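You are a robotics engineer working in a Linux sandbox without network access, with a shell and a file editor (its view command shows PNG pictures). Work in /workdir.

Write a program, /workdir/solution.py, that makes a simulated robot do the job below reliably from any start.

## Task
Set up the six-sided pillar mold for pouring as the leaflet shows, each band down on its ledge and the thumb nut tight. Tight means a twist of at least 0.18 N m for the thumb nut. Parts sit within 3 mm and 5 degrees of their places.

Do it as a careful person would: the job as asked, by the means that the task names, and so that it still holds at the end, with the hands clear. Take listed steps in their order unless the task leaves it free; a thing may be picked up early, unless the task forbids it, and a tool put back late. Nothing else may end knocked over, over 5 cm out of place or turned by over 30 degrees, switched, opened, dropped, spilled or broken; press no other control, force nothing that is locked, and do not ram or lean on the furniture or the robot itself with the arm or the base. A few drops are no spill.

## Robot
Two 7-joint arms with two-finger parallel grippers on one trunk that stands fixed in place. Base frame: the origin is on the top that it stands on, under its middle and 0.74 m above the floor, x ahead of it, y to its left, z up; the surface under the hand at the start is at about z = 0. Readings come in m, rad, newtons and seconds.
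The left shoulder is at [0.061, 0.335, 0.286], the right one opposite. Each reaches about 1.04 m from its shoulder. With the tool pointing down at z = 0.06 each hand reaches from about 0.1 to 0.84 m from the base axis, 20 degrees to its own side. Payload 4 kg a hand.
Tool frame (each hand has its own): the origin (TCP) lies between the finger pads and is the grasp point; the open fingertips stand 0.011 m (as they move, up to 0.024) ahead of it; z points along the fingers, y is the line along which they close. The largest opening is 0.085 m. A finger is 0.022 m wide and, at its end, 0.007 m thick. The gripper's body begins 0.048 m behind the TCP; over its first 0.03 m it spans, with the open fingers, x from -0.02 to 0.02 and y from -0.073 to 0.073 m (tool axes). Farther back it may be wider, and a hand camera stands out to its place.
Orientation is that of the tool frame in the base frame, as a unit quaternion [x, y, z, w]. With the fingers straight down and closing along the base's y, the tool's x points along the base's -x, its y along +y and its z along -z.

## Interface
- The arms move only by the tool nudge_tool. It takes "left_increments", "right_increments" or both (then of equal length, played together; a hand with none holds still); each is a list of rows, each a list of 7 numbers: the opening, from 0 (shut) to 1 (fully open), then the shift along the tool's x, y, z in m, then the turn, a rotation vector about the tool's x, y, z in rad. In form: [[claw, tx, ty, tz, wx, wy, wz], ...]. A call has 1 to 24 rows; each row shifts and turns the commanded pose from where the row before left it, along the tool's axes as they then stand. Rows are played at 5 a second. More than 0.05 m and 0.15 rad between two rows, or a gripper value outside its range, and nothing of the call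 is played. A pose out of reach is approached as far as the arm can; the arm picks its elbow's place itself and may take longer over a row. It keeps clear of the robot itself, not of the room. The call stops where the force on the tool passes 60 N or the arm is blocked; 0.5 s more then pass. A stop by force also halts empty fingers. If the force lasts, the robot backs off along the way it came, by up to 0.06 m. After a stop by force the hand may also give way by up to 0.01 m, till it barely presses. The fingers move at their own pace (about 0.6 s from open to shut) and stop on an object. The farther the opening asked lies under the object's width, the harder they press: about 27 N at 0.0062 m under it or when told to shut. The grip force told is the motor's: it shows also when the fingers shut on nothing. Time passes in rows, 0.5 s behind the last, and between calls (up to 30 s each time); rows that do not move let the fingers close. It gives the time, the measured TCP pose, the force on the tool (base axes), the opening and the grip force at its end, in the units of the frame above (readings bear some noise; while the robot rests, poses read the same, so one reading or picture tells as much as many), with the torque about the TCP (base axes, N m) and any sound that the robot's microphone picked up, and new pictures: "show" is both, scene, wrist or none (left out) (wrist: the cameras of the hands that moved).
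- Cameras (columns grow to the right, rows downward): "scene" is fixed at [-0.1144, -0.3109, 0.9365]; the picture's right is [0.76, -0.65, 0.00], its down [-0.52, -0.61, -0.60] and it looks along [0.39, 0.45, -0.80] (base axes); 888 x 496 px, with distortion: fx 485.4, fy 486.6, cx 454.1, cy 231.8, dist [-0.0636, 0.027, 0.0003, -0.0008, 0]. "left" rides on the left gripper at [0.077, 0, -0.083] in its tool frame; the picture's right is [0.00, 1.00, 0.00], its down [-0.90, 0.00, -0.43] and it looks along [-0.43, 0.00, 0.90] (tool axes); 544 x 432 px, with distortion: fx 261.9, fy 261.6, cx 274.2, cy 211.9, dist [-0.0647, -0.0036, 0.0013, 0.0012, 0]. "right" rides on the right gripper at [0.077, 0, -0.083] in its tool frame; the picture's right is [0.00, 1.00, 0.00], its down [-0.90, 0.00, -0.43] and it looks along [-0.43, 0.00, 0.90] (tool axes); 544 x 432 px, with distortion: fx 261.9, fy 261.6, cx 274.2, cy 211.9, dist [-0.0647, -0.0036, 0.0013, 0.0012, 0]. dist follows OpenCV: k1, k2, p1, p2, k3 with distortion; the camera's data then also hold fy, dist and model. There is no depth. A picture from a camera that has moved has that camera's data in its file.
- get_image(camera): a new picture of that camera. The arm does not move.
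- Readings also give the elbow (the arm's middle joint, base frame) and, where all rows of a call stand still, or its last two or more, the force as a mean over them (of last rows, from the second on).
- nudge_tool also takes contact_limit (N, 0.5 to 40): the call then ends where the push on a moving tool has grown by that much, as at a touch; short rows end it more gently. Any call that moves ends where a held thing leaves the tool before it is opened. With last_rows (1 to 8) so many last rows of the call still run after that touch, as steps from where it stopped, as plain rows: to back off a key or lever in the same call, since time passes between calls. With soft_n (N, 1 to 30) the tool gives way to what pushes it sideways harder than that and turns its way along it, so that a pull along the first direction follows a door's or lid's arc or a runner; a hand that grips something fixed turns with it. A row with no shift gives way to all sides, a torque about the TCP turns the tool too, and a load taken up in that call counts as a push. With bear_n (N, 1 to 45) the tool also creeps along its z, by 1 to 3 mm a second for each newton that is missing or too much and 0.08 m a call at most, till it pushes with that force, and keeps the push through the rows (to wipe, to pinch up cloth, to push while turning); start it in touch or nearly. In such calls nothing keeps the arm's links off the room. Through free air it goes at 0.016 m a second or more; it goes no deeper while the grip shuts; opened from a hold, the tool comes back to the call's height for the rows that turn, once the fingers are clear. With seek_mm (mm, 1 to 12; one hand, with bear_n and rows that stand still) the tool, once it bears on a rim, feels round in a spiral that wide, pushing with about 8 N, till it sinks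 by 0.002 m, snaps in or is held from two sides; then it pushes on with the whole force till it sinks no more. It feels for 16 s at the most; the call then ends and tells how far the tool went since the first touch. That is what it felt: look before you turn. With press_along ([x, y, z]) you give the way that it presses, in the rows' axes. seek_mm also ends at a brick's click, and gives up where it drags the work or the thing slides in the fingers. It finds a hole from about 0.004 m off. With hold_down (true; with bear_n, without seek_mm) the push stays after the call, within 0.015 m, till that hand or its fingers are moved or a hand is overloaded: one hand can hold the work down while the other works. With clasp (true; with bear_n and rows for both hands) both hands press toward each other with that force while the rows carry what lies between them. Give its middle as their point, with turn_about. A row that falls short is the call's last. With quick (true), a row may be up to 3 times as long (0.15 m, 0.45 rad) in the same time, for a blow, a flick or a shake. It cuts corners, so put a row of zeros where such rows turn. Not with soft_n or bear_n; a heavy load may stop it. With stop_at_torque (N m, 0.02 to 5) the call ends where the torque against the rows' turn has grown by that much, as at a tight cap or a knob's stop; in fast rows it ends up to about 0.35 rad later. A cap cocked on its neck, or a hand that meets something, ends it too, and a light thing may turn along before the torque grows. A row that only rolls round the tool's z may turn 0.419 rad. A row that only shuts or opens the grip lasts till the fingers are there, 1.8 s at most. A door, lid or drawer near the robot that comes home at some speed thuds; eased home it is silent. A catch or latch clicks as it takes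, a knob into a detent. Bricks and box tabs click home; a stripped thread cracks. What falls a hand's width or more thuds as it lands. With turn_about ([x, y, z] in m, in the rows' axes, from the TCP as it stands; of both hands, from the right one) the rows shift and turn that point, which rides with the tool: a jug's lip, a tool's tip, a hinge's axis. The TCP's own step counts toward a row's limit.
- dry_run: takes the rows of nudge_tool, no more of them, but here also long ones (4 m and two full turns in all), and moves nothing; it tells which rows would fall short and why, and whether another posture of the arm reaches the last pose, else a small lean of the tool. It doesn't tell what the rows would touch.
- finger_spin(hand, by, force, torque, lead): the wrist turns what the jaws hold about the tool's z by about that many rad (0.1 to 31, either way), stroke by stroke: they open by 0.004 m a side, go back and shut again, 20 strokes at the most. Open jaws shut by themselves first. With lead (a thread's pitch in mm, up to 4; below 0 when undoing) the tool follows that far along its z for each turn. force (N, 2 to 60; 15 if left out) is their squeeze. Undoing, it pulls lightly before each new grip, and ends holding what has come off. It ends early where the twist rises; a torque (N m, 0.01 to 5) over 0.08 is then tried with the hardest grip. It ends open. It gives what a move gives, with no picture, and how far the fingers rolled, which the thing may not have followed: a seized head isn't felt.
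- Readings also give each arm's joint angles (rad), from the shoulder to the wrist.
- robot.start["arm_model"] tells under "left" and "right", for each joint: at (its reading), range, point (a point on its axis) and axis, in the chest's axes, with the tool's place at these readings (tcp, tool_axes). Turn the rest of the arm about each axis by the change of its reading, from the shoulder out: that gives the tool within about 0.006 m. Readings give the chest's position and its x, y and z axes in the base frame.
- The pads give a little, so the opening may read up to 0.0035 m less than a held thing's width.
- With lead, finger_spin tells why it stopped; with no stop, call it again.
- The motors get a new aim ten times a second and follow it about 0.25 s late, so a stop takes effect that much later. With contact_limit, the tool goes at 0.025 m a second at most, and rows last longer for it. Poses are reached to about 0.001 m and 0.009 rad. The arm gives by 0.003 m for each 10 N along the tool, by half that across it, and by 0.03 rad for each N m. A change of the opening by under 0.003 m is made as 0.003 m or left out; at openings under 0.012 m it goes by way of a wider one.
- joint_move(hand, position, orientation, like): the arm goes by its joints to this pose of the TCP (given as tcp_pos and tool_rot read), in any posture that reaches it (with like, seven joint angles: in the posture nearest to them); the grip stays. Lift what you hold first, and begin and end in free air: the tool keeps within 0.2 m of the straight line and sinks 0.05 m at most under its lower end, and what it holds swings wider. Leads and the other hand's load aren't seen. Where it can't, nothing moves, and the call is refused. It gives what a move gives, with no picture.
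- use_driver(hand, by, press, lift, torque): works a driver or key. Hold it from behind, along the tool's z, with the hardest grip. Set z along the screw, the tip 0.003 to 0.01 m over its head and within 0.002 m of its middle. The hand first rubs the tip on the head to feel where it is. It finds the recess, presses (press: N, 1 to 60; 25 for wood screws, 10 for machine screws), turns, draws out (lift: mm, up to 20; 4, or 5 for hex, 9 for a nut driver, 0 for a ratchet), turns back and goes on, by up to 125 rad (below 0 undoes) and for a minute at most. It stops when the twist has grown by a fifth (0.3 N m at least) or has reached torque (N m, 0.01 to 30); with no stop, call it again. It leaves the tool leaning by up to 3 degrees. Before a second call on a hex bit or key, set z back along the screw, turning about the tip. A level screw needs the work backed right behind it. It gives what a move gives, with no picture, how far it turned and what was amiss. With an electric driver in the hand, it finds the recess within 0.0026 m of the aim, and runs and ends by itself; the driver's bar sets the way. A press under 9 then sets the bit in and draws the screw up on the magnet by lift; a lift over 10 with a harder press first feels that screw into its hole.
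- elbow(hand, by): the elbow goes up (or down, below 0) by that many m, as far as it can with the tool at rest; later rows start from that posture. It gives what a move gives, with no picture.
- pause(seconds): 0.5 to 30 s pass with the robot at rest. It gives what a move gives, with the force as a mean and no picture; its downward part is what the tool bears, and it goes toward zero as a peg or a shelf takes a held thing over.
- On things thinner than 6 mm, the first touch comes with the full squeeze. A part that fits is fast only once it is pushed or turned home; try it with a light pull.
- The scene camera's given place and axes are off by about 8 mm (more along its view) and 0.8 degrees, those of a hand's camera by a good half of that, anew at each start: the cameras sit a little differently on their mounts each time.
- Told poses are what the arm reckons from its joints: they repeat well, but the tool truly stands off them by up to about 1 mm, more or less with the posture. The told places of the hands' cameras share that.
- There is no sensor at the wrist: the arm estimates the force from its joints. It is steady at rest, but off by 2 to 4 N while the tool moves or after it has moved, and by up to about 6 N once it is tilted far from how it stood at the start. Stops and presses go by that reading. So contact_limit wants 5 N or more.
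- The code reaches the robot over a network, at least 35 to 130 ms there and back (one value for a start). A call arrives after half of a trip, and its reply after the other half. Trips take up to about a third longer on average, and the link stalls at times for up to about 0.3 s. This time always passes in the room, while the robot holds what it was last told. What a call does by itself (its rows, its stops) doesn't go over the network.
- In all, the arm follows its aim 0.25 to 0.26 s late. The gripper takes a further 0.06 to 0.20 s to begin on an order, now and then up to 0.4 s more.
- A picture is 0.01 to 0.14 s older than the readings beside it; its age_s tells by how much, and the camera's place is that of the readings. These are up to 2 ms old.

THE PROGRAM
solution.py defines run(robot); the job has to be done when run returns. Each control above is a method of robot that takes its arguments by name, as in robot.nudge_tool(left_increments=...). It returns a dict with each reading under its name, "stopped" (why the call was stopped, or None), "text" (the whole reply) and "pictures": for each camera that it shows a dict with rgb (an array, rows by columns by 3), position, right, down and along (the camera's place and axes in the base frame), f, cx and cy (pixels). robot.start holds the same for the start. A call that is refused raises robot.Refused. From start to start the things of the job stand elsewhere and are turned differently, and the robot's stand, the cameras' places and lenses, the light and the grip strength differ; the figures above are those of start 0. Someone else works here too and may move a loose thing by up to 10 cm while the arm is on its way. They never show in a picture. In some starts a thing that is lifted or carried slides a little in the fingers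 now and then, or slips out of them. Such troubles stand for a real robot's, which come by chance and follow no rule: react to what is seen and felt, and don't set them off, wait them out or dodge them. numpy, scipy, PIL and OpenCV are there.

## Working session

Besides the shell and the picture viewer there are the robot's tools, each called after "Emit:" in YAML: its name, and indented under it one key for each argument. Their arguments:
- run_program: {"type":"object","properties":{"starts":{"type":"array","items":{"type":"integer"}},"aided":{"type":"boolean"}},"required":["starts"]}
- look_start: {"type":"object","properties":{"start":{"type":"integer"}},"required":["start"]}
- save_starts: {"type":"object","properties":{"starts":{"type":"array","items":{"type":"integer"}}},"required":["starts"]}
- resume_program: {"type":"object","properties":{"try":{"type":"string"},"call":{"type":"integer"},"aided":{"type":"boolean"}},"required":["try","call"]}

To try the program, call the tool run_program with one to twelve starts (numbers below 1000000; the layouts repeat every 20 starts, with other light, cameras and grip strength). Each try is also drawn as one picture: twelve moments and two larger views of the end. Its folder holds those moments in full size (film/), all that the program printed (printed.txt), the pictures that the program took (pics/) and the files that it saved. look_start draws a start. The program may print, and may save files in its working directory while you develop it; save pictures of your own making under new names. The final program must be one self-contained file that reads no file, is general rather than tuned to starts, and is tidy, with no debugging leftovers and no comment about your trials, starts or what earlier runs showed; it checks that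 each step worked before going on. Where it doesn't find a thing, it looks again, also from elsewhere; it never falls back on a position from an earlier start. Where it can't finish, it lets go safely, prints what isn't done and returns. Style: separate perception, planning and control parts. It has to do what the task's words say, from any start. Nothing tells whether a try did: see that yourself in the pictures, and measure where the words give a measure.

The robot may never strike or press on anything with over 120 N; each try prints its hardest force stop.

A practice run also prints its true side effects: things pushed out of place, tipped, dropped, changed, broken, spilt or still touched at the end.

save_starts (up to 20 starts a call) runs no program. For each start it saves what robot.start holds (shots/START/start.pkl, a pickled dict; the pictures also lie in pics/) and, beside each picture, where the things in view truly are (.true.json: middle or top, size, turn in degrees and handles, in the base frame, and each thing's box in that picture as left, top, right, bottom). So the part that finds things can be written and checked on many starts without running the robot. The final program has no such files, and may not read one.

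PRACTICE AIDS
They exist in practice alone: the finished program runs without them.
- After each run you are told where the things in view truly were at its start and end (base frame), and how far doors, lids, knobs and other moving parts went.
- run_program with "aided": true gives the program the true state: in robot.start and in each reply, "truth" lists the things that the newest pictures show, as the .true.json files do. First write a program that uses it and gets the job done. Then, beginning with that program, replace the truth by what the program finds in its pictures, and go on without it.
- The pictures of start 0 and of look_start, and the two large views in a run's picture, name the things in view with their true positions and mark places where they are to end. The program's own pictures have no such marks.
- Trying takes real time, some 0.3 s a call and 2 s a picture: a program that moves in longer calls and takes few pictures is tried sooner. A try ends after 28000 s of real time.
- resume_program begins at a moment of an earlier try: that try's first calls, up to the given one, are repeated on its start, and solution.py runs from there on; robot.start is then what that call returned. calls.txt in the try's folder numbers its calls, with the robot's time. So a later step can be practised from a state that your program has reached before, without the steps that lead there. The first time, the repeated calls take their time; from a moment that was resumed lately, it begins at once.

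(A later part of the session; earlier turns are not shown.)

```bash
cd /workdir; sed -n 1,340p src/50_control.py
```

```text
# ======================================================================================
# Control
# ======================================================================================

CLOSE_BESIDE = np.array([(0.0, 0.0)] + [(radius * np.cos(a), radius * np.sin(a))
                                        for radius in (0.001, 0.002) for a in np.array([0, 3, 1, 4, 2, 5]) * SIXTH])


class Setback(Exception):
    """A move did not work out. The job goes on from what the cameras then show."""


class Missed(Setback):
    """A hand does not get to a pose, though nothing has stopped it."""


class Hand:
    """Moves one arm and reads its sensors."""

    def __init__(self, robot, readings, arm, mount):
        self.robot, self.readings, self.arm, self.mount = robot, readings, arm, mount
        self.side = arm.side
        self.asked = OPEN   # the opening that the rows carry
        self.load = None

    def reading(self, name):
        return np.array(self.readings[f"{self.side}_{name}"])

    @property
    def pose(self):
        return pose(self.reading("tcp_pos"), Rotation.from_quat(self.reading("tool_rot")).as_rotvec())

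    @property
    def opening(self):
        return float(self.reading("opening"))

    @property
    def joints(self):
        return self.reading("joint angles")

    @property
    def twist(self):
        return -self.arm.outward * (self.joints[6] + self.joints[4] * np.cos(self.joints[5]))

    @property
    def load_height(self):
        return (self.pose @ self.load.T)[2, 3]

    def call(self, control, **arguments):
        try:
            reply = getattr(self.robot, control)(**arguments)
        except self.robot.Refused as refusal:
            raise Setback(f"{control} was refused: {refusal}")
        self.readings.update(reply)
        return reply

    def play(self, steps, **options):
        """Plays steps given in the tool's frame, up to a stop. Returns the last reply."""
        rows = [[self.asked / OPEN, *map(float, step[:3, 3]), *map(float, rotvec_of(step))] for step in steps]
        for first in range(0, len(rows), 24):
            reply = self.call("nudge_tool", **{f"{self.side}_increments": rows[first:first + 24]}, **options)
            if reply["stopped"]:
                break
        return reply

    def follow(self, poses, **options):
        """Goes through poses. Returns why it was stopped, if it was."""
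        return self.play([inverse(A) @ B for A, B in zip([self.pose] + poses, poses)], **options)["stopped"]

    def travel(self, poses):
        stopped = self.follow(poses)
        if stopped:
            raise Setback(f"the {self.side} hand was stopped: {stopped}")

    def settle(self, goal, within=0.3 * MM):
        """Goes straight to a pose close by and corrects what is left of the error."""
        for _ in range(4):
            distance, angle = gap(self.pose, goal)
            if distance + 0.08 * angle < within + 0.15 * MM:
                break
            self.travel(line(self.pose, goal, 0.025, 0.1))
        distance, angle = gap(self.pose, goal)
        if distance > within + 2 * MM or angle > 3 * DEG:
            raise Missed(f"the {self.side} hand did not get to its place")

    def feel(self, goal, force):
        """Goes straight towards a pose until something resists with a force."""
        for _ in range(4):
            before = self.pose
            stopped = self.follow(line(before, goal, 0.005, 0.05), contact_limit=force)
            if not stopped or gap(before, self.pose)[0] < 2.5 * MM or gap(self.pose, goal)[0] < 3.5 * MM:
                break

    def bear_down(self, force, circling=0.0):
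        """Presses straight down with a force, and meanwhile goes round a small level circle."""
        turns = np.linspace(0, 4 * np.pi, 13)
        path = [shift(circling * np.cos(a), circling * np.sin(a)) @ self.pose for a in turns] + [self.pose]
        self.follow(path, bear_n=force, press_along=[float(x) for x in -self.pose[2, :3]])

    def lift(self, height):
        if height > 0:
            self.follow(line(self.pose, raised(self.pose, height), 0.015))

    def grip(self, opening):
        self.asked = opening
        self.play([np.eye(4)] * 2)

    def raise_elbow(self):
        if norm(self.arm.elbow(self.pose) - self.reading("elbow")) > 0.1:
            self.call("elbow", hand=self.side, by=0.3)

    def take_posture(self, joints):
        T = self.arm.tool_at(joints)
        self.call("joint_move", hand=self.side, position=T[:3, 3].tolist(),
                  orientation=Rotation.from_matrix(T[:3, :3]).as_quat().tolist(), like=joints.tolist())

    def look(self):
        reply = self.play([np.eye(4)], show="wrist")
        return Picture(reply["pictures"][self.side], self.pose, self.mount, self.opening, self.load)

    def try_twist(self, angle):
        """Shuts the open fingers, rolls them and opens them again. Returns the torque that the opening relieves.

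        The reading's own error changes only while the arm moves, so it drops out of this difference.
        """
        opening = self.asked
        self.grip(0.0)
        self.play([turn(angle / 2)] * 2)
        loaded = self.reading("torque")[2]
        self.grip(opening)
        return loaded - self.reading("torque")[2]


class Crew:
    """Both hands, of which one works while the other waits out of the way, and their cameras."""

    def __init__(self, robot):
        self.scene, readings = Scene(), dict(robot.start)
        arms = [Arm(robot.start, side) for side in ("left", "right")]
        self.hands = {arm: Hand(robot, readings, arm, self.scene.mounts[arm.side]) for arm in arms}
        self.planner = Planner(arms, self.scene)
        self.hand = None
        self.surveys = 0

    @property
    def holder(self):
        return next((hand for hand in self.hands.values() if hand.load), None)

    def go(self, goal):
        """Takes the working hand to a pose by a free way."""
        hand = self.hand
        if not hand.load:
            self.untangle()
        other, = [each for each in self.hands.values() if each is not hand]
        blocks = self.planner.obstacles(hand.arm) + other.arm.blocks(other.pose, other.reading("elbow"))
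        route = plan_route(hand.arm, hand.pose, hand.twist, goal, max(hand.opening, hand.asked), blocks, hand.load)
        try:
            if route is None:
                raise Missed(f"the {hand.side} hand has no free way")
            hand.travel(route)
            hand.raise_elbow()
            hand.settle(goal, 3 * MM)
        except Setback:
            self.planner.shunned.append((hand.arm, goal))
            raise

    def back_off(self):
        """Draws the working hand straight up, clear of all parts."""
        hand = self.hand
        if hand:
            if not hand.load and hand.opening < STRADDLE:
                hand.grip(STRADDLE)
            hand.lift(HEADROOM - lowest_point(hand.pose, hand.opening, hand.load))
            if not hand.load:
                hand.asked = OPEN

    def untangle(self):
        """If the working hand's wrist has turned over, takes the arm back to an easy posture."""
        hand = self.hand
        if hand and abs(hand.joints[4]) > 2.0:
            hand.lift(0.33 - hand.pose[2, 3])
            postures, poses = hand.arm.way_to_ease(hand.joints)
            whole = [*map(hand.arm.tool_at, postures), *poses]
            if hand_clearance(hand.arm, whole, OPEN, self.planner.obstacles(hand.arm), hand.load).min() > 0.02:
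                with suppress(Setback):
                    for joints in postures:
                        hand.take_posture(joints)
                    hand.travel(line(hand.pose, poses[0]) + poses[1:])

    def park(self):
        if self.hand:
            self.go(self.hand.arm.rest)
            self.hand = None

    def use(self, arm):
        if self.hand is not self.hands[arm]:
            self.park()
        self.hand = self.hands[arm]
        return self.hand

    def get_ready(self):
        for hand in self.hands.values():
            hand.lift(0.35 - hand.pose[2, 3])
        for hand in sorted(self.hands.values(), key=lambda hand: -abs(hand.pose[1, 3])):
            self.use(hand.arm)
        self.park()

    def look_from(self, arm, poses):
        """Pictures from those of the poses that the hand gets to."""
        pictures = []
        for T in poses:
            hand = self.use(arm)
            try:
                self.go(raised(T, lowest_point(T, OPEN) - lowest_point(T, OPEN, hand.load)))
                pictures.append(hand.look())
            except Missed as setback:
                print(f"Leaving out a view: {setback}.")
        return pictures

    def look_at(self, point, height, count):
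        """Pictures of a point from different sides, by the working hand or else by the other."""
        arms = sorted(self.hands, key=lambda arm: self.hands[arm] is not self.hand)
        views = {arm: self.planner.views(arm, point, height, count, tool_angles(self.hands[arm].pose)[0])
                 for arm in arms}
        arm = max(arms, key=lambda arm: len(views[arm]))
        return self.look_from(arm, views[arm])

    def look_round(self):
        """Pictures of the whole table, each time from other places."""
        self.surveys += 1
        return [picture for arm in self.hands for picture in self.look_from(arm, survey_poses(arm, self.surveys - 1))]


class Job(Crew):
    """The steps of the leaflet, each checked before the next begins."""

    MOVES, SURVEYS = 30, 4  # allowed for each step
    TWIST_ASKED = 0.30      # N m
    TWIST_NEEDED = 0.25     # the task's 0.18 and twice the scatter of a reading

    def __init__(self, robot):
        super().__init__(robot)
        self.placed = None      # the seat of a part that was left on the mold but is not yet checked
        self.lost_at = None     # where a part was last seen
        self.regrip = False     # whether the held part has to be set down and taken anew
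        self.pushes = 0         # how often the band that was last taken has been pushed on the mold
        self.twist = 0.0        # the last that the nut was measured to take

    def run(self):
        try:
            self.get_ready()
            self.build()
        except Setback as setback:
            print(f"Giving up: {setback}.")
        finally:
            self.withdraw()
        left = ORDER[len(self.scene.built):]
        print("Not done: " + ", ".join(kind.name for kind in left) if left else "The mold is set up.")

    def build(self):
        moves, surveys = Counter(), Counter()
        while len(self.scene.built) < len(ORDER):
            step, surveys_before = len(self.scene.built), self.surveys
            if moves[step] >= self.MOVES or surveys[step] > self.SURVEYS:
                raise Setback(f"the {ORDER[step].name} could not be built in")
            try:
                self.next_move(ORDER[step])
            except Setback as setback:
                print(f"Setback: {setback}.")
                self.back_off()
                self.untangle()
            moves[step] += 1
            surveys[step] += self.surveys - surveys_before

    def next_move(self, kind):
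        """Makes the one move that brings a step forward from the state that it is in."""
        if not self.scene.foot:
            self.survey()
        elif self.holder:
            self.deliver(kind)
        elif self.placed is not None:
            self.inspect(kind)
        elif self.lost_at is not None:
            self.search()
        elif self.scene.loose_of(kind):
            self.take(kind)
        else:
            self.survey()

    def withdraw(self):
        """Puts down what is still held and takes the hands away."""
        for _ in range(4):
            try:
                if self.holder:
                    self.use(self.holder.arm)
                    self.set_down(None)
                return self.park()
            except Setback:
                self.back_off()

    # ---- Finding things ----

    @property
    def missing(self):
        """The kinds of the parts whose places are not known."""
        kinds = ORDER[len(self.scene.built) + bool(self.holder or self.placed is not None):]
        for thing in self.scene.loose:
            kinds.remove(thing.kind)
        return kinds

    def survey(self):
        """Looks over the whole table for the leaflet, the foot and the parts that are still loose."""
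        scene = self.scene
        pictures = self.look_round()
        if not pictures:
            raise Setback("the hands do not get over the table")
        if not scene.leaflet:
            scene.find_leaflet(pictures)
        scene.find_foot(pictures)
        if not scene.foot:
            raise Setback("the foot is not to be seen")
        if scene.calibrated:
            scene.drop_strays(pictures, scene.TABLE)
        else:
            for arm in reversed(self.hands):
                pictures += self.look_from(arm, self.planner.views(arm, scene.foot.middle, 0.2, 3, 0.0))
            scene.calibrate(pictures)
            scene.find_standing(pictures, self.missing)
            scene.adjust(pictures, [scene.foot] + [thing for thing in scene.loose if thing.kind is not HALF])
        self.gather(pictures, scene.TABLE)

    def lose(self, point, message):
        self.lost_at = point
        raise Setback(message)

    def lose_track(self, thing, how):
        """Stops trusting the place of a loose part."""
        self.scene.loose.remove(thing)
```

```bash
cd /workdir; sed -n 340,650p src/50_control.py
```

```text
        self.scene.loose.remove(thing)
        self.lose(thing.middle, f"the {thing.kind.name} {how}")

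    def search(self):
        """Looks for what is lost round the place where it was last seen."""
        self.check_halves()
        point, self.lost_at = self.lost_at * (1, 1, 0), None
        pictures = self.look_at(point, 0.28, 4)
        if pictures:
            self.scene.drop_strays(pictures, nearby(point, 0.18))
            self.gather(pictures, nearby(point, 0.25))

    def gather(self, pictures, area):
        """Looks from close by at whatever may be a missing part in pictures of an area."""
        for kind in self.missing:
            seen = self.scene.find_fallen(pictures, kind, area)[:3]
            thing = next(filter(None, map(self.look_closely, seen)), None)
            if thing:
                self.take_note(thing)

    def look_closely(self, seen):
        """The part as it truly lies where it seemed to be, or None."""
        with self.scene.supposing([], [seen]):
            pictures = self.look_at(seen.middle, seen.middle[2] + 0.05 + 0.9 * seen.kind.solid.size, 3)
        if not pictures:
            return None
        return next(iter(self.scene.find_fallen(pictures, seen.kind, nearby(seen.middle, 0.09))), None)

    def take_note(self, thing):
        """Counts a part that was found as loose, unless it has fallen into its own place on the mold."""
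        kind, scene = thing.kind, self.scene
        if kind is ORDER[len(scene.built)] and self.placed is None and not self.holder:
            for seat in self.planner.seats(kind):
                error = inverse(scene.foot.T @ seat) @ thing.T
                turned = wrap(yaw_of(error), kind.period) if kind.period else 0.0
                if (norm(error[:2, 3]) < 0.004 and lean_of(error) < 8 * DEG and abs(turned) < 8 * DEG
                        and (self.is_seated(kind, error) or kind in (SEAL, NUT) or self.may_push(kind))):
                    self.placed = seat
                    return
        scene.loose.append(thing)

    def look_at_mold(self):
        pictures = self.look_at(apply(self.scene.foot.T, (0, 0, 0.07)), 0.19, 2)
        self.track_foot(pictures)
        return pictures

    def track_foot(self, pictures):
        if not self.scene.track(pictures, self.scene.foot):
            self.scene.forget_foot()
            raise Setback("the foot is not where it was")

    def check_halves(self, pictures=None):
        """Makes sure that no half has been knocked or pulled out of the mold."""
        scene = self.scene
        if any(part.kind is HALF for part in scene.built) and not scene.check_halves(pictures or self.look_at_mold()):
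            self.lose(scene.foot.middle, "a half has come out of the mold")

    # ---- Taking a part ----

    def hover_over(self, kind):
        """Brings a hand over a loose part of this kind, or over one in its way. Returns the grasp and a picture."""
        scene = self.scene
        for _ in range(4):
            things = scene.loose_of(kind)
            grasp = self.planner.next_grasp(things)
            if not grasp:
                self.lose_track(things[0], "is out of the hands' reach")
            hand, planned = self.use(grasp.arm), grasp.pick
            self.go(grasp.overlook)
            picture = hand.look()
            if not scene.look_for([picture], grasp.thing):
                self.lose_track(grasp.thing, "is not where it was")
            scene.check_round(picture, grasp.thing)
            if np.all(np.less(gap(planned, grasp.pick), (0.008, 8 * DEG))) and self.planner.approach(grasp) < np.inf:
                return grasp, picture
        self.lose_track(grasp.thing, "does not stay in its place")

    def take(self, wanted):
        grasp, overview = self.hover_over(wanted)
        hand, thing, kind, scene = self.hand, grasp.thing, grasp.thing.kind, self.scene
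        hand.grip(grasp.opening)
        self.go(grasp.near)
        picture = hand.look()
        if not scene.track([picture], thing):
            raise Setback(f"the {kind.name} does not show between the fingers")
        scene.track([picture, overview], thing)
        hand.settle(grasp.near)
        hand.feel(grasp.pick, 10)
        if hand.pose[2, 3] > grasp.pick[2, 3] + 2.5 * MM:
            self.planner.shunned.append((hand.arm, grasp.pick))
            raise Setback(f"the fingers met something above the {kind.name}")
        hand.settle(grasp.pick, 0.6 * MM)
        x, _, z = (inverse(hand.pose) @ grasp.pick)[:3, 3]
        hold = grasp.load.hold
        hand.grip(hold.grip_opening)
        if not hold.least_opening < hand.opening < hold.width + 0.004:
            self.planner.shunned.append((hand.arm, grasp.pick))
            hand.grip(grasp.opening)
            self.lose_track(thing, "is not between the fingers as it should be")
        scene.loose.remove(thing)
        hand.load = Thing(kind, shift(x, 0, z) @ grasp.load.T, hold, thing)
        self.regrip, self.pushes = within(thing.middle, nearby(scene.foot.middle, 0.04)), 0
        hand.lift(HEADROOM - hand.load_height if self.regrip else 0.03)
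        self.check_load()

    def check_load(self):
        """Looks how the part sits in the working hand. Returns the picture, and whether the part shows in it."""
        hand, load = self.hand, self.hand.load
        picture = hand.look()
        if hand.opening <= load.hold.least_opening:
            hand.load = None
            self.lose(apply(hand.pose, load.middle), f"the {load.kind.name} is not in the hand")
        return picture, self.scene.track_load(picture, load)

    def let_go(self):
        """Opens the fingers and draws them up clear."""
        hand, load = self.hand, self.hand.load
        thing, hand.load = Thing(load.kind, hand.pose @ load.T), None
        hand.grip(load.hold.let_go_opening)
        top = max(each.top for each in [thing] + self.scene.mold if norm((each.middle - thing.middle)[:2]) < 0.04)
        hand.follow(line(hand.pose, drawn_out(hand.pose, hand.opening, top + 0.015), 0.015))
        hand.asked = OPEN

    def set_down(self, spot):
        """Leaves the held part on the table in this pose, or else in any. Returns it as it should lie."""
        hand, load = self.hand, self.hand.load
        spot = self.planner.any_spot(hand.arm, load)[1] if spot is None else spot
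        if spot is None:
            raise Setback(f"there is no place for the {load.kind.name}")
        try:
            self.go(raised(tool_at_rest(load, spot), 0.03))
            self.check_load()
            goal = tool_at_rest(load, spot)
            hand.settle(raised(goal, 0.008), 0.6 * MM)
            hand.feel(raised(goal, -0.003), 8)
            if hand.pose[2, 3] > goal[2, 3] + 0.006:
                raise Setback(f"the {load.kind.name} met something above the table")
        except Setback:
            self.planner.shunned.append((hand.arm, tool_at_rest(load, spot)))
            raise
        self.let_go()
        return Thing(load.kind, spot)

    def put_aside(self, spot):
        """Sets the held part down, and looks how it has come to rest."""
        meant = self.set_down(spot)
        thing = self.look_closely(meant)
        if not thing:
            self.lose(meant.middle, f"the {meant.kind.name} is not where it was set down")
        self.scene.loose.append(thing)
        self.check_halves()

    # ---- Putting a part in ----

    def deliver(self, kind):
        """Puts the held part in, or sets it down if it was only in the way or cannot go in as it is held."""
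        hand = self.use(self.holder.arm)
        if hand.opening <= hand.load.hold.least_opening:
            self.check_load()
        if hand.load.kind is not kind:
            return self.put_aside(None)
        _, seat = self.planner.seat_for(hand.arm, hand.load)
        if seat is None or self.regrip:
            return self.put_aside(self.planner.spot_for(hand.arm, hand.load)[1])
        self.put_in(seat)
        self.placed = seat
        if kind is NUT:
            self.tighten()
        self.let_go()
        if kind is SEAL:
            self.press_seal()

    def tool_for(self, seat, height, aside=(0.0, 0.0)):
        """The tool pose that has the held part over its seat, with its underside at a height."""
        load = self.hand.load
        return self.scene.foot.T @ seat @ shift(*aside, height - load.kind.seat) @ inverse(load.T)

    def aim(self):
        """Measures the held part and the foot in one picture."""
        picture, seen = self.check_load()
        if not seen:
            self.regrip = True
            raise Setback(f"the {self.hand.load.kind.name} does not show between the fingers")
        self.track_foot([picture])

    def put_in(self, seat):
        """Lowers the held part to where it is let go. If it meets a rim, it tries close beside."""
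        hand, kind = self.hand, self.hand.load.kind
        outward = np.array([0.0, 0.004 if kind is HALF else 0.0])   # a half passes the seal's top at a distance
        self.go(self.tool_for(seat, self.planner.over_mold(kind), outward))
        self.aim()
        hand.settle(self.tool_for(seat, self.planner.over_mold(kind), outward), 0.8 * MM)
        for aside in CLOSE_BESIDE:
            hand.feel(self.tool_for(seat, kind.entry + 0.007, outward), 10)
            self.aim()
            hand.settle(self.tool_for(seat, kind.entry + 0.005, outward + aside))
            if kind is HALF:
                hand.feel(self.tool_for(seat, 0.0355, outward + aside), 10)
                if hand.load_height < 0.038:
                    hand.feel(self.tool_for(seat, 0.0345, 0.15 * outward + aside), 10)
            if kind is not HALF or hand.load_height < 0.038:
                hand.feel(self.tool_for(seat, kind.release - 0.002, 0.08 * outward + aside), kind.push)
            if hand.load_height < kind.release + kind.slack:
                return
            hand.lift(kind.entry + 0.007 - hand.load_height)
        self.regrip = True
        raise Setback(f"the {kind.name} does not go in")

    def press_seal(self):
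        """Slides the seal down the pin: with level fingertips at first, then leaning past the pin's top."""
        home = SEAL.seat + 0.024
        for tilts, top, end in (((0.0,), 0.168, 0.105), ((-30 * DEG, 30 * DEG), 0.112, home)):
            arm, R = self.planner.push_on_seal(tilts, (top, end))
            if not arm:
                raise Setback("there is no way to push the seal")
            hand = self.use(arm)
            self.go(raised(self.planner.fingers_on_pin(R, 0.168), 0.02))
            self.scene.track([hand.look()], self.scene.foot)
            hand.grip(STRADDLE)
            hand.settle(self.planner.fingers_on_pin(R, 0.172))
            goal = self.planner.fingers_on_pin(R, end)
            for force, circling in ((25, 0.0012), (32, 0.0018), (40, 0.0022), (45, 0.0022), (45, 0.0015)):
                if end > home or hand.pose[2, 3] > goal[2, 3] + 0.015:
                    hand.follow(line(hand.pose, raised(goal, -0.003), 0.004), contact_limit=25)
                if end == home and hand.pose[2, 3] < goal[2, 3] + 0.015:
                    hand.bear_down(force, circling)
                if hand.pose[2, 3] < goal[2, 3] + (0.002 if end == home else 0.006):
                    break
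            hand.lift(0.012)
            hand.travel(line(hand.pose, self.planner.fingers_on_pin(R, 0.18), 0.02))
            hand.asked = OPEN

    def may_push(self, kind):
        return kind in (WIDE_BAND, NARROW_BAND) and self.pushes < 3

    def push_band(self, kind, seat, rise):
        """Takes hold of a band that has stuck so far over its ledge, and pushes it down."""
        self.pushes += 1
        grasp = self.planner.grasp_to_push(Thing(kind, self.scene.foot.T @ seat))
        if not grasp:
            raise Setback(f"there is no way to push the {kind.name}")
        hand, above = self.use(grasp.arm), drawn_out(grasp.pick, OPEN, HEADROOM)
        hand.asked = grasp.opening
        self.go(above)
        hand.settle(above)
        hand.feel(raised(grasp.pick, rise), 10)
        hand.grip(0.0)
        hand.feel(grasp.pick, 15)
        hand.bear_down(12 + 6 * self.pushes, 0.0005)
        hand.grip(grasp.opening)
        self.back_off()

    def tighten(self):
        """Runs the nut between the fingers down, and measures the twist that it then takes."""
        hand, self.twist = self.hand, 0.0
        for _ in range(6):
            if hand.call("finger_spin", hand=hand.side, by=31, force=15, torque=self.TWIST_ASKED, lead=0.8)["stopped"]:
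                break
        hand.grip(NUT.holds[0].let_go_opening)
        hand.play([turn(-0.12)] * 8)
        for _ in range(8):  # the pads take the knurl better at some angles than at others
            self.twist = max(self.twist, hand.try_twist(0.12))
            if self.twist >= self.TWIST_NEEDED:
                break
        print(f"Twist on the nut: {self.twist:.2f} N m.")

    def tighten_anew(self, nut):
        """Takes hold of the nut where it sits on the pin, and tightens it."""
        grasp = self.planner.grasp_to_turn(nut)
        if not grasp:
            raise Setback("there is no way to reach the thumb nut")
        hand = self.use(grasp.arm)
        self.go(grasp.near)
        hand.grip(grasp.opening)
        hand.feel(grasp.pick, 10)
        self.tighten()
        hand.grip(grasp.opening)
        self.back_off()

    @staticmethod
    def is_seated(kind, error):
        """Whether a part that stands off its seat by this pose is in its place."""
        return lean_of(error) < 4 * DEG and error[2, 3] < kind.tolerance

    def inspect(self, kind):
        """Checks by sight that the part left on the mold sits in its place, and counts it as built in."""
        scene, seat, pictures = self.scene, self.placed, self.look_at_mold()
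        part = scene.find_on_mold(pictures, kind, seat)
        if not part:
            self.placed = None
            self.lose(scene.foot.middle, f"the {kind.name} does not show on the mold")
        error = inverse(scene.foot.T @ seat) @ part.T
        doubtful = (kind is NUT and self.twist < self.TWIST_NEEDED
                    or self.may_push(kind) and not self.pushes and error[2, 3] > 1.5 * MM)
        if self.is_seated(kind, error) and not doubtful:
            self.placed = None
            scene.built.append(Thing(kind, seat @ shift(*error[:2, 3]) @ turn(yaw_of(error))))
            self.check_halves(pictures)
        elif kind is NUT and lean_of(error) < 4 * DEG:
            self.tighten_anew(part)
        elif kind is SEAL:
            self.press_seal()
        elif self.may_push(kind):
            self.push_band(kind, seat, error[2, 3])
        else:
            self.placed = None
            self.lose(scene.foot.middle, f"the {kind.name} is not seated")


def run(robot):
    Job(robot).run()
```

```bash
cd /workdir; cat dev/tail.py; cat dev/sum.sh
```

```text
# ---- development hooks ----
import pickle, traceback
_LOG = []; _TRUTH = {}; _N = [0]
_NAMES = {'mold foot': FOOT, 'wick pin': PIN, 'mold seal': SEAL, 'mold half': HALF, 'wide band': WIDE_BAND, 'narrow band': NARROW_BAND, 'centering cap': CAP, 'thumb nut': NUT}
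_call = Hand.call
def _c(self, control, **a):
    r = _call(self, control, **a); _N[0] += 1
    for ln in r['text'].split('\n'):
        if 'sound' in ln.lower() or 'heard' in ln.lower(): _say('   #%d SOUND' % _N[0], ln[:120])
    if r.get('pictures') and self.side in r['pictures']:
        d = dict(r['pictures'][self.side]); d.update(loaded=bool(self.load), hand=self.side, tcp=self.pose, opening=self.opening, truth=r.get('truth'), call=_N[0], tag=' '.join(f.name for f in traceback.extract_stack()[-6:-2]))
        _snap(); _LOG.append(d)
    if r['stopped'] and 'as much as was asked' not in str(r['stopped']) or _VERB: _say('   #%d' % _N[0], control, 'stopped:', r['stopped'], self.reading('force'))
    return r
Hand.call = _c
_VERB = False
def _snap():
    if _LOG and 'scene' not in _LOG[-1] and _JOB:
        j = _JOB[0]
        _LOG[-1]['scene'] = [(t.kind.name, t.T, t.held) for t in j.scene.things + [h.load for h in j.hands.values() if h.load]] + _EXTRA
        _LOG[-1]['mounts'] = {k: m.T for k, m in j.scene.mounts.items()}
        _LOG[-1]['mount'] = j.scene.mounts[_LOG[-1]['hand']].T
_JOB = []; _EXTRA = []; _OUT = []
def _say(*a):
    _OUT.append(' '.join(str(x) for x in a))
_print = print
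def print(*a):
    _say('> #%d' % _N[0], *a)
    if str(a[0])[0].isupper(): _print('#%d' % _N[0], ' '.join(map(str, a))[:150])
def _wrap(cls, name, after=None):
    f = getattr(cls, name)
    def g(self, *a, **k):
        r = f(self, *a, **k)
        if after: after(self, r, *a)
        return r
    setattr(cls, name, g)
def _load(sc, r, picture, load):
    _snap()
    d = load.T @ inverse(getattr(load, '_first', load.T)); load._first = getattr(load, '_first', load.T)
    _say('   #%d load %s %s agr %.2f open %.4f drift %s %s' % (_N[0], load.kind.name, r, agreement(sight([picture], load)), _JOB[0].hand.opening, np.round((load.T[:3, 3] - load._first[:3, 3]) / MM, 1), np.round(rotvec_of(d) / DEG, 1)))
_wrap(Scene, 'track_load', _load)
_wrap(Scene, 'track', lambda sc, r, pictures, thing, *a: _say('   #%d track %s %s %s %.1f agr %.2f' % (_N[0], thing.kind.name, r, np.round(thing.T[:2, 3] / MM, 1), yaw_of(thing.T) / DEG, agreement(sight(pictures, thing, sc.others(thing))))))
_wrap(Hand, 'feel', lambda h, r, goal, f: _say('   #%d feel left %s F %s' % (_N[0], np.round((h.pose[:3, 3] - goal[:3, 3]) / MM, 1), h.reading('force'))))
_RNG = [None]; _DONE = set()
_travel = Hand.travel
def _t(self, poses):
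    names = [f.name for f in traceback.extract_stack()]
    if self.load and 'put_in' in names and names[-2] == 'go':
        step = len(_JOB[0].scene.built)
        if step not in _DONE:
            _DONE.add(step)
            if _RNG[0].random() < _DROPS.get(step, 0):
                i = int(_RNG[0].integers(1, len(poses)))
                _travel(self, poses[:i])
                self.asked = min(OPEN, self.load.hold.width + 0.012)
                self.follow(poses[i:i + 2])
                self.grip(self.load.hold.grip_opening)
                print('Test drop', self.load.kind.name, i, len(poses), np.round(apply(self.pose, self.load.middle), 3))
                raise Setback('test drop')
    return _travel(self, poses)
Hand.travel = _t
_next = Job.next_move
def _b(self, kind):
    if len(self.scene.built) > _UNTIL: raise KeyError('end of test')
    return _next(self, kind)
Job.next_move = _b
def _restore(job, st):
    K = {k.name: k for k in ORDER}; sc = job.scene; sc.calibrated = True
    for side, T in st['mounts'].items(): sc.mounts[side].T = np.array(T)
    for n, T in st['things']:
        T = np.array(T)
        if n == 'leaflet': sc.leaflet = Thing(LEAFLET, T)
        elif n == 'foot': sc.foot = Thing(FOOT, T)
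        elif norm((T[:3, 3] - sc.foot.T[:3, 3])[:2]) < 0.005 and T[2, 2] > 0.999: sc.built.append(Thing(K[n], inverse(sc.foot.T) @ T))
        else: sc.loose.append(Thing(K[n], T))
    job.hand = [h for h in job.hands.values() if h.side == st['hand']][0]
    job.get_ready = lambda: None
    if st['what'] == 'placed': job.placed = job.planner.seats(ORDER[len(sc.built)])[0]
    if st['what'] == 'lost': job.lost_at = job.hand.pose[:3, 3]
def _found(sc, r, pictures, kind, *a):
    _snap()
    _say('   #%d found' % _N[0], kind.name, len(pictures), getattr(sc, 'dbg', ''), [(np.round(t.middle, 3), round(lean_of(t.T) / DEG)) for t in r])
_wrap(Scene, 'find_fallen', _found)
_wrap(Planner, 'next_grasp', lambda p, g, things: _say('   #%d grasp' % _N[0], g and (g.arm.side, g.thing.kind.name, g.load.hold.point, g.load.hold.true, g.room, np.round(tool_angles(g.pick) / DEG), np.round(g.pick[:3, 3], 3))))
_wrap(Job, 'set_down', lambda j, r, spot: _say('   #%d set down' % _N[0], np.round(r.middle, 3), round(lean_of(r.T) / DEG), np.round(tool_angles(j.hand.pose) / DEG)))
_wrap(Hand, 'grip', lambda h, r, o: _say('   #%d grip %.4f -> %.4f F %s' % (_N[0], o, h.opening, h.reading('finger_force'))))
def run(robot):
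    _RNG[0] = np.random.default_rng(int(sum(p['rgb'].sum() for p in robot.start['pictures'].values())) + _SEED)
    np.set_printoptions(precision=3, suppress=True, linewidth=200)
    job = Job(robot); _JOB.append(job)
    if _STATE: _restore(job, _STATE)
    try: job.run()
    except Exception:
        _print(traceback.format_exc()[-700:])
    _snap()
    import resource; _say('peak MB', resource.getrusage(resource.RUSAGE_SELF).ru_maxrss // 1024, 'cpu', resource.getrusage(resource.RUSAGE_SELF).ru_utime)
    pickle.dump(_LOG, open('shots.pkl', 'wb')); open('log.txt', 'w').write('\n'.join(_OUT) + '\n')
_wrap(Hand, 'try_twist', lambda h, r, a: _say('   #%d twist %.2f' % (_N[0], r)))
def _onmold(sc, part, pictures, kind, seat):
    if part:
        e = inverse(sc.foot.T @ seat) @ part.T
        _say('> #%d' % _N[0], kind.name + ':', np.round(e[:3, 3] / MM, 1), 'mm', np.round(rotvec_of(e) / DEG, 1))
_wrap(Scene, 'find_on_mold', _onmold)
_wrap(Hand, 'bear_down', lambda h, r, *a: _say('   #%d bear' % _N[0], a, 'z %.4f' % h.pose[2, 3], h.reading('force')))
#!/bin/sh
for d in /workdir/runs/$1*; do echo "== $d"; grep -E "found|set down|^> #[0-9]+ [A-Z]|SOUND|stopped:" $d/log.txt | grep -v "finger_spin stopped" | sed 's/np.float64//g; s/array//g' | cut -c1-${2:-170}; done
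```

```bash
cd /workdir; cat src/30_perception.py
```

```text
# ======================================================================================
# Perception
# ======================================================================================

OPPONENT = np.array([[1, 1, 1], [1, -1, 0], [1, 1, -2]], np.float32).T
SAMPLE_PX = 3.0


def gradients(channels):
    soft = cv2.GaussianBlur(channels, (0, 0), 0.7)
    return cv2.Sobel(soft, -1, 1, 0) / 8, cv2.Sobel(soft, -1, 0, 1) / 8


def edge_field(channels):
    """For each pixel, the doubled angle of its edge as a vector that saturates at length 1."""
    gx, gy = gradients(channels)
    total = np.ones((1, 3), np.float32)
    xx, xy, yy = (cv2.transform(product, total) for product in (gx * gx, gx * gy, gy * gy))
    return cv2.merge([xx - yy, 2 * xy]) / (xx + yy + 30)[..., None]


def doubled(tangent):
    """The vector that edge_field holds on a clear edge along this direction."""
    x, y = np.moveaxis(unit(tangent), -1, 0)
    return np.stack([y * y - x * x, -2 * x * y], -1)


def read(image, pixels, interpolation=cv2.INTER_LINEAR):
    return cv2.remap(image, pixels.astype(np.float32), None, interpolation)


def hidden(points, triangles):
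    """Which points lie behind a triangle, seen from the origin."""
    a, b, c = np.moveaxis(triangles, 1, 0)
    normal = np.cross(b - a, c - a)
    facing = dot(normal, a) < 0
    a, b, c, normal = a[facing], b[facing], c[facing], normal[facing]
    within = np.all([points @ np.cross(p, q).T <= 0 for p, q in ((a, b), (b, c), (c, a))], axis=0)
    depth = dot(normal, a) / np.minimum(points @ normal.T, -1e-18)
    return np.any(within & (depth < 1 - 0.4 * MM / norm(points)[:, None]), axis=1)


def showing(solid, points, index, hiders=()):
    """Which edge points of a solid show from the origin."""
    facing = dot(solid.edges[index, 2:], points[:, None]) < 0
    shows = np.where(solid.smooth[index], facing[:, 0] != facing[:, 1], facing.any(axis=1))
    shows[shows] = ~hidden(points[shows], np.concatenate([solid.triangles, *hiders]))
    return shows


@dataclass(eq=False)
class Mount:
    """Where a camera truly sits on its hand."""

    T: np.ndarray = field(default_factory=CAMERA_MOUNT.copy)


class Picture:
    """A picture of a hand's camera. T is the tool's pose when it was taken."""

    def __init__(self, data, tool, mount, opening, load=None):
        self.T = self.told = tool
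        self.mount, self.hand, self.load = mount, hand_solid(opening), load
        self.focal = np.array([data["f"], data.get("fy", data["f"])])
        self.centre = np.array([data["cx"], data["cy"]])
        self.distortion = data.get("dist", np.zeros(5))
        self.rgb = np.ascontiguousarray(data["rgb"], np.uint8)
        self.size = np.array(self.rgb.shape[1::-1])
        grain = np.median(np.hypot(*gradients(self.rgb @ OPPONENT))[:self.size[1] // 2], axis=(0, 1))
        self.mixing = OPPONENT / np.maximum(grain, 0.2)     # from colours to channels in units of their grain
        self.edges = edge_field(self.rgb @ self.mixing)
        self.known = np.zeros(self.rgb.shape[:2], np.uint8)     # where edges are wiped out,
        self.veiled = self.known                                # and where none are asked for

    def without(self, things):
        """The same picture with the edges of these things wiped out."""
        bare = copy.copy(self)
        bare.veiled = self.mask(self.hiders(thing for thing in things if thing.kind is LEAFLET))
        bare.known = bare.veiled.copy()
        for s in (Sighting(self, thing, things) for thing in things):
            for x, y in np.round(s.pixels(s.frame())[0]).astype(int):
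                cv2.circle(bare.known, (x, y), 2, 1, -1)
        bare.edges = self.edges * (1 - bare.known[..., None])
        return bare

    def blurred(self, width):
        """The same picture with edges that are felt from farther off."""
        soft = copy.copy(self)
        soft.edges = cv2.GaussianBlur(self.edges, (0, 0), width)
        return soft

    def to_camera(self, held=False):
        """From the base frame, or for a held thing from the tool frame, to the camera's."""
        return inverse(self.mount.T if held else self.T @ self.mount.T)

    def project(self, points):
        k1, k2, p1, p2 = self.distortion[:4]
        depth = np.maximum(points[..., 2], 1e-4)
        x, y = np.clip(points[..., 0] / depth, -4, 4), np.clip(points[..., 1] / depth, -4, 4)
        r2 = np.minimum(x * x + y * y, 3.0)
        radial = 1 + k1 * r2 + k2 * r2 * r2
        return np.stack([x * radial + 2 * p1 * x * y + p2 * (r2 + 2 * x * x),
                         y * radial + p1 * (r2 + 2 * y * y) + 2 * p2 * x * y], -1) * self.focal + self.centre

    def frames(self, pixels):
        x, y = np.clip(pixels, 0, self.size - 1).astype(int).T
        return np.all((pixels > 4) & (pixels < self.size - 5), axis=-1) & (self.veiled[y, x] == 0)

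    def triangles(self, thing):
        return apply(self.to_camera(thing.held) @ thing.T, thing.kind.solid.triangles)

    def hiders(self, things=(), but=None):
        """The triangles of things, of the hand and of its load, in the camera's frame."""
        shapes = [self.triangles(thing) for thing in [*things, self.load] if thing not in (None, but)]
        return shapes + [apply(self.to_camera(True), self.hand.triangles)]

    def mask(self, shapes):
        mask = np.zeros(self.rgb.shape[:2], np.uint8)
        triangles = np.concatenate(shapes)
        for corners in self.project(triangles[triangles[..., 2].max(axis=1) > 0.02]):
            cv2.fillConvexPoly(mask, np.round(corners * 16).astype(np.int32), 1, shift=4)
        return mask

    def paleness(self):
        """An image that is white where the picture is clearly less yellow than the table."""
        light, _, yellow = cv2.split(cv2.blur(self.rgb @ OPPONENT, (3, 3)))
        yellow /= light + 12
        table = np.percentile(yellow[:self.size[1] // 2], 70)
        return np.interp(table - yellow, (0.04, 0.10), (0, 255)).astype(np.uint8)

    def tint(self, thing, others):
        """A thing's colour beside that of the table round it, or None if it hardly shows."""
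        def grown(mask, width):
            return cv2.dilate(mask, np.ones((width, width), np.uint8))

        inside = self.mask([self.triangles(thing)])
        table = grown(inside | self.mask(self.hiders(others)), 7) == 0
        beside = table & (grown(inside, 31) > 0)
        if beside.sum() < 300:
            beside = table & (grown(inside, 121) > 0)
        pixels = [self.rgb[inside > self.mask(self.hiders())], self.rgb[beside]]
        if min(map(len, pixels)) < 60:
            return None
        red, green, blue = np.subtract(*[np.log(np.median(p, axis=0) + 4) for p in pixels])
        return np.array([red - green, blue - green, green])

    def unexplained(self, thing, others):
        """The share of the changes of hue round a thing that its silhouette does not account for."""
        middle = apply(self.to_camera(), thing.middle)
        window = np.zeros(self.known.shape, np.uint8)
        radius = int(0.6 * thing.kind.solid.size * self.focal[0] / max(middle[2], 0.05))
        cv2.circle(window, tuple(self.project(middle).astype(int)), radius, 1, -1)
        window = window > self.mask(self.hiders(others))
        inside = self.mask([self.triangles(thing)])[window] > 0
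        if min(inside.sum(), (~inside).sum()) < 30:
            return 1.0
        light = np.log(self.rgb[window] + 4.0)
        hue = light[:, ::2] - light[:, 1:2]
        return sum(part.mean() * hue[part].var(axis=0).sum() for part in (inside, ~inside)) / hue.var(axis=0).sum()


class Sighting:
    """The edges of one thing that one picture should show."""

    def __init__(self, picture, thing, others=()):
        self.picture, self.thing = picture, thing
        solid, C = thing.kind.solid, self.frame()
        spacing = SAMPLE_PX * max(norm(apply(C, solid.middle)), 0.08) / picture.focal[0]
        points, index = solid.sample(spacing)
        framed = picture.frames(picture.project(apply(C, points)))
        points, index = points[framed], index[framed]
        shows = showing(solid.moved(C), apply(C, points), index, picture.hiders(others, thing))
        lines = solid.edges[index[shows], 1] - solid.edges[index[shows], 0]
        self.points, self.steps = points[shows], lines / np.ceil(norm(lines) / spacing)[:, None]
        self.weights = np.minimum(norm(self.pixels(C)[1]) / SAMPLE_PX, 1)

    def frame(self):
        return self.picture.to_camera(self.thing.held) @ self.thing.T

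    def pixels(self, frames):
        """Where the points fall in the picture, and which way their edges run."""
        at = self.picture.project(apply(frames, self.points))
        return at, self.picture.project(apply(frames, self.points + self.steps)) - at

    def support(self, poses):
        """For each pose of the thing, how much of its outline falls on edges of the picture."""
        at, tangent = self.pixels(self.picture.to_camera(self.thing.held) @ poses)
        return dot(read(self.picture.edges, at), doubled(tangent)) @ self.weights

    def match(self, radius):
        """Normals, distances along them to the nearest clear edges, and the trust in each."""
        at, tangent = self.pixels(self.frame())
        along = unit(tangent)
        normal = along[:, ::-1] * (-1, 1)
        reach = np.arange(-radius - 1, radius + 1.01, 0.5)
        rays = at[:, None] + reach[:, None] * normal[:, None]
        profile = np.mean([read(self.picture.rgb, rays + aside * along[:, None], cv2.INTER_CUBIC)
                           for aside in (-1.5, -0.5, 0.5, 1.5)], axis=0) @ self.picture.mixing
        slope = norm(profile[:, 2:] - profile[:, :-2])
        before, here, after = slope[:, :-2], slope[:, 1:-1], slope[:, 2:]
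        merit = (here > before) * (here >= after) * np.sqrt(here) * np.exp(-1.4 * (reach[2:-2] / radius) ** 2)
        best = np.arange(len(at)), merit.argmax(axis=1)
        before, here, after = before[best], here[best], after[best]
        miss = reach[2:-2][best[1]] + 0.25 * (before - after) / np.minimum(before - 2 * here + after, -1e-6)
        trust = (merit[best] > 0) * here ** 2 / (here ** 2 + 100) * self.weights
        return normal, np.where(trust > 0, miss, 0), trust


def sight(pictures, thing, others=()):
    return [s for s in (Sighting(picture, thing, others) for picture in pictures) if s.weights.sum() > 8]


def agreement(sightings, poses=None):
    """How well the pictures bear a thing out at its pose, or at each of these, from 0 to 1."""
    if poses is None:
        return agreement(sightings, sightings[0].thing.T[None])[0] if sightings else 0.0
    return sum(s.support(poses) for s in sightings) / (20 + sum(s.weights.sum() for s in sightings))


def evidence(sightings):
    """Grows with each piece of outline that shows, and shrinks with each that should show but does not."""
    return (agreement(sightings) - 0.2) * sum(s.weights.sum() for s in sightings)


class Freedom:
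    """Lets a fit shift and turn its owner's pose about a pivot, by about the spread (mm, degrees)."""

    def __init__(self, owner, spread, pivot=None, prior=None):
        self.owner = owner
        self.spread = np.maximum(spread, 1e-3) * np.repeat([MM, DEG], 3)
        self.prior = owner.T if prior is None else prior
        self.pivot = shift(*self.prior[:3, 3]) if pivot is None else pivot

    def offset(self):
        D = inverse(self.pivot) @ self.owner.T @ inverse(self.prior) @ self.pivot
        return np.concatenate([D[:3, 3], rotvec_of(D)])

    def posed(self, offsets):
        D = np.tile(np.eye(4), (len(offsets), 1, 1))
        D[:, :3, :3], D[:, :3, 3] = Rotation.from_rotvec(offsets[:, 3:]).as_matrix(), offsets[:, :3]
        return self.pivot @ D @ (inverse(self.pivot) @ self.prior)

    def sweep(self, sightings, steps, counts):
        """Moves the owner to the best pose on a grid of offsets."""
        if sightings:
            axes = [step * np.arange(-count, count + 1) for step, count in zip(steps, counts)]
            grid = np.array(list(itertools.product(*axes))) * np.repeat([MM, DEG], 3)
            poses = self.posed(self.offset() + grid)
            scores = np.concatenate([agreement(sightings, poses[i:i + 1000]) for i in range(0, len(poses), 1000)])
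            self.owner.T = poses[np.argmax(scores)]

    def climb(self, sightings, draws):
        """Moves the owner to the best of many poses, scattered by the spread, that are not sunk into the table."""
        if sightings:
            poses = self.posed(self.offset() + np.pad(draws, ((1, 0), (0, 0))) * self.spread)
            poses[:, 2, 3] -= np.minimum(apply(poses, self.owner.kind.solid.corners)[..., 2].min(axis=1), 0)
            self.owner.T = poses[np.argmax(agreement(sightings, poses))]


def wobble(picture):
    """The freedom of a picture's pose, which the arm knows only so well."""
    return Freedom(picture, (0.5, 0.5, 0.4, 0.08, 0.08, 0.08), picture.told, picture.told)


def refine(sightings, freedoms, radii=(2.5, 2, 1.5, 1.5)):
    """Moves the free poses until the outlines lie on the pictures' edges (Gauss-Newton)."""
    slots = {id(freedom.owner): i for i, freedom in enumerate(freedoms)}
    stiffness = 1 / np.concatenate([freedom.spread for freedom in freedoms]) ** 2
    for radius in radii:
        offsets = np.concatenate([freedom.offset() for freedom in freedoms])
        H, pull = np.diag(stiffness), -stiffness * offsets
        for s in sightings:
            picture, held = s.picture, s.thing.held
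            normal, miss, trust = s.match(radius)
            trust = trust / (1 + (miss / (0.35 * radius)) ** 2) ** 2 / 0.6 ** 2
            X = apply(s.frame(), s.points)
            slope = np.stack([dot(picture.project(X + 1e-5 * axis) - picture.project(X), normal) / 1e-5
                              for axis in np.eye(3)], 1)
            links = [(s.thing, held, 1), (picture.mount, True, -1)] + [(picture, False, -1)] * (not held)
            J, columns = [], []
            for owner, on_tool, sign in links:
                if id(owner) in slots:
                    i = slots[id(owner)]
                    F = picture.to_camera(on_tool) @ freedoms[i].pivot @ shift(*offsets[6 * i:6 * i + 3])
                    local = sign * slope @ F[:3, :3]
                    J += [local, np.cross(apply(inverse(F), X), local)]
                    columns += range(6 * i, 6 * i + 6)
            J = np.concatenate(J, 1)
            H[np.ix_(columns, columns)] += J.T @ (J * trust[:, None])
            pull[columns] += J.T @ (trust * miss)
        offsets += np.linalg.solve(H, pull)
        for freedom, offset in zip(freedoms, offsets.reshape(-1, 1, 6)):
            freedom.owner.T = freedom.posed(offset)[0]


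class TopView:
    """Several pictures laid over each other on level planes: their edges and their paleness.

    A level edge of a thing falls on one line in all pictures only on the plane of its height.
    """

    def __init__(self, pictures, area, cell, hiders=()):
        self.pictures, self.cell = pictures, cell
        self.grid = np.stack(np.meshgrid(*[np.arange(low, high, cell) for low, high in zip(*area)]), -1)
        self.layers, self.images = {}, []
        level = np.pad(self.grid, ((0, 0), (0, 0), (0, 1)), constant_values=0.02)
        self.free = np.all([block.distance(level) > 0 for thing in hiders for block in thing.blocks], axis=0)
        for picture in pictures:
            clear = cv2.erode(1 - picture.mask(picture.hiders(hiders)), np.ones((7, 7), np.uint8), borderValue=0)
            clear &= 1 - picture.known
            pixel = (picture.T @ picture.mount.T)[2, 3] / picture.focal[0]
            image = cv2.GaussianBlur(cv2.merge([picture.rgb, picture.paleness()]), (0, 0), 0.3 * cell / pixel)
            self.images.append((image, 255 * clear))

    def layer(self, level, channel):
        """Channels 0 and 1 hold the edges; channel 2 runs from -1 for table to 1 for pale things."""
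        if level not in self.layers:
            points = np.pad(self.grid, ((0, 0), (0, 0), (0, 1)), constant_values=2 * self.cell * level)
            total, count = 0.0, 0.5
            for picture, images in zip(self.pictures, self.images):
                pixels = picture.project(apply(picture.to_camera(), points).astype(np.float32))
                image, clear = (read(image, pixels).astype(np.float32) for image in images)
                seen = (clear[..., None] > 252).astype(np.float32)
                total += seen * cv2.merge([edge_field(image[..., :3] @ picture.mixing), image[..., 3] / 127.5 - 1])
                count += seen
            self.layers[level] = [np.round(127 * each).astype(np.int8) for each in cv2.split(total / count)]
        return self.layers[level][channel].astype(np.float32)

    def peaks(self, points, wanted, period, count):
        """The best places for a pattern: points, and for each yaw what the layers should hold at them."""
        levels = np.round(points[:, 2] / (2 * self.cell)).astype(int)
        radius = int(norm(points[:, :2]).max() / self.cell) + 2
        best, best_yaw = np.full(self.grid.shape[:2], -np.inf), np.zeros(self.grid.shape[:2])
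        for yaw in np.linspace(0, period, int(period * radius / 2) + 1, endpoint=False):
            cells = np.round(apply(turn(yaw), points)[:, :2] / self.cell).astype(int) + radius
            score = 0.0
            for level, (channel, values) in itertools.product(set(levels), wanted(yaw).items()):
                kernel = np.zeros((2 * radius + 1,) * 2, np.float32)
                np.add.at(kernel, tuple(cells[levels == level].T[::-1]), values[levels == level])
                score += cv2.filter2D(self.layer(level, channel), -1, kernel, borderType=cv2.BORDER_CONSTANT)
            best_yaw[score > best] = yaw
            best = np.maximum(best, score)
        peaks = np.argwhere((best == ndimage.maximum_filter(best, 7)) & (best > 0) & self.free)
        peaks = peaks[np.argsort(-best[tuple(peaks.T)])[:count]]
        return [shift(*self.grid[row, column]) @ turn(best_yaw[row, column]) for row, column in peaks]

    def places_of(self, kind, rest, count):
        """The likeliest poses of a kind that stands or lies on the table as rest says."""
        solid = kind.solid.moved(rest)
        points, index = solid.sample(self.cell)
        lines = unit(solid.edges[index, 1] - solid.edges[index, 0])
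        eyes = [turn(a) @ shift(0.18, 0, -0.42) for a in np.arange(8) * np.pi / 4]
        weights = np.mean([showing(solid.moved(E), apply(E, points), index) for E in eyes], axis=0)
        weights *= 1 - lines[:, 2] ** 2
        level = (weights > 0) & (np.abs(lines[:, 2]) < 0.8)

        def wanted(yaw):
            return dict(enumerate(doubled(apply(turn(yaw), lines[level])[:, :2]).T * weights[level]))

        period = kind.period if abs(rest[2, 2]) > 0.99 else 2 * np.pi
        return [T @ rest for T in self.peaks(points[level], wanted, period, count)]

    def places_of_leaflet(self, count):
        """The likeliest poses of a pale slope with bare table before it and beside it."""
        face = np.array(list(itertools.product(np.linspace(-0.2, 0.2, 21), np.linspace(0.01, 0.2, 8), [0])))
        beside = np.array(list(itertools.product((-0.24, -0.22, 0.22, 0.24), np.linspace(0, 0.1, 8), [0])))
        before = np.array(list(itertools.product(np.linspace(-0.2, 0.2, 21), (-0.11, -0.13), [0])))
        points = np.concatenate([apply(LEAFLET_SLOPE, face), apply(LEAFLET_SLOPE, beside), before])
        signs = np.where(np.arange(len(points)) < len(face), 1.0, -2.0)
        return self.peaks(points, lambda yaw: {2: signs}, 2 * np.pi, count)
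```

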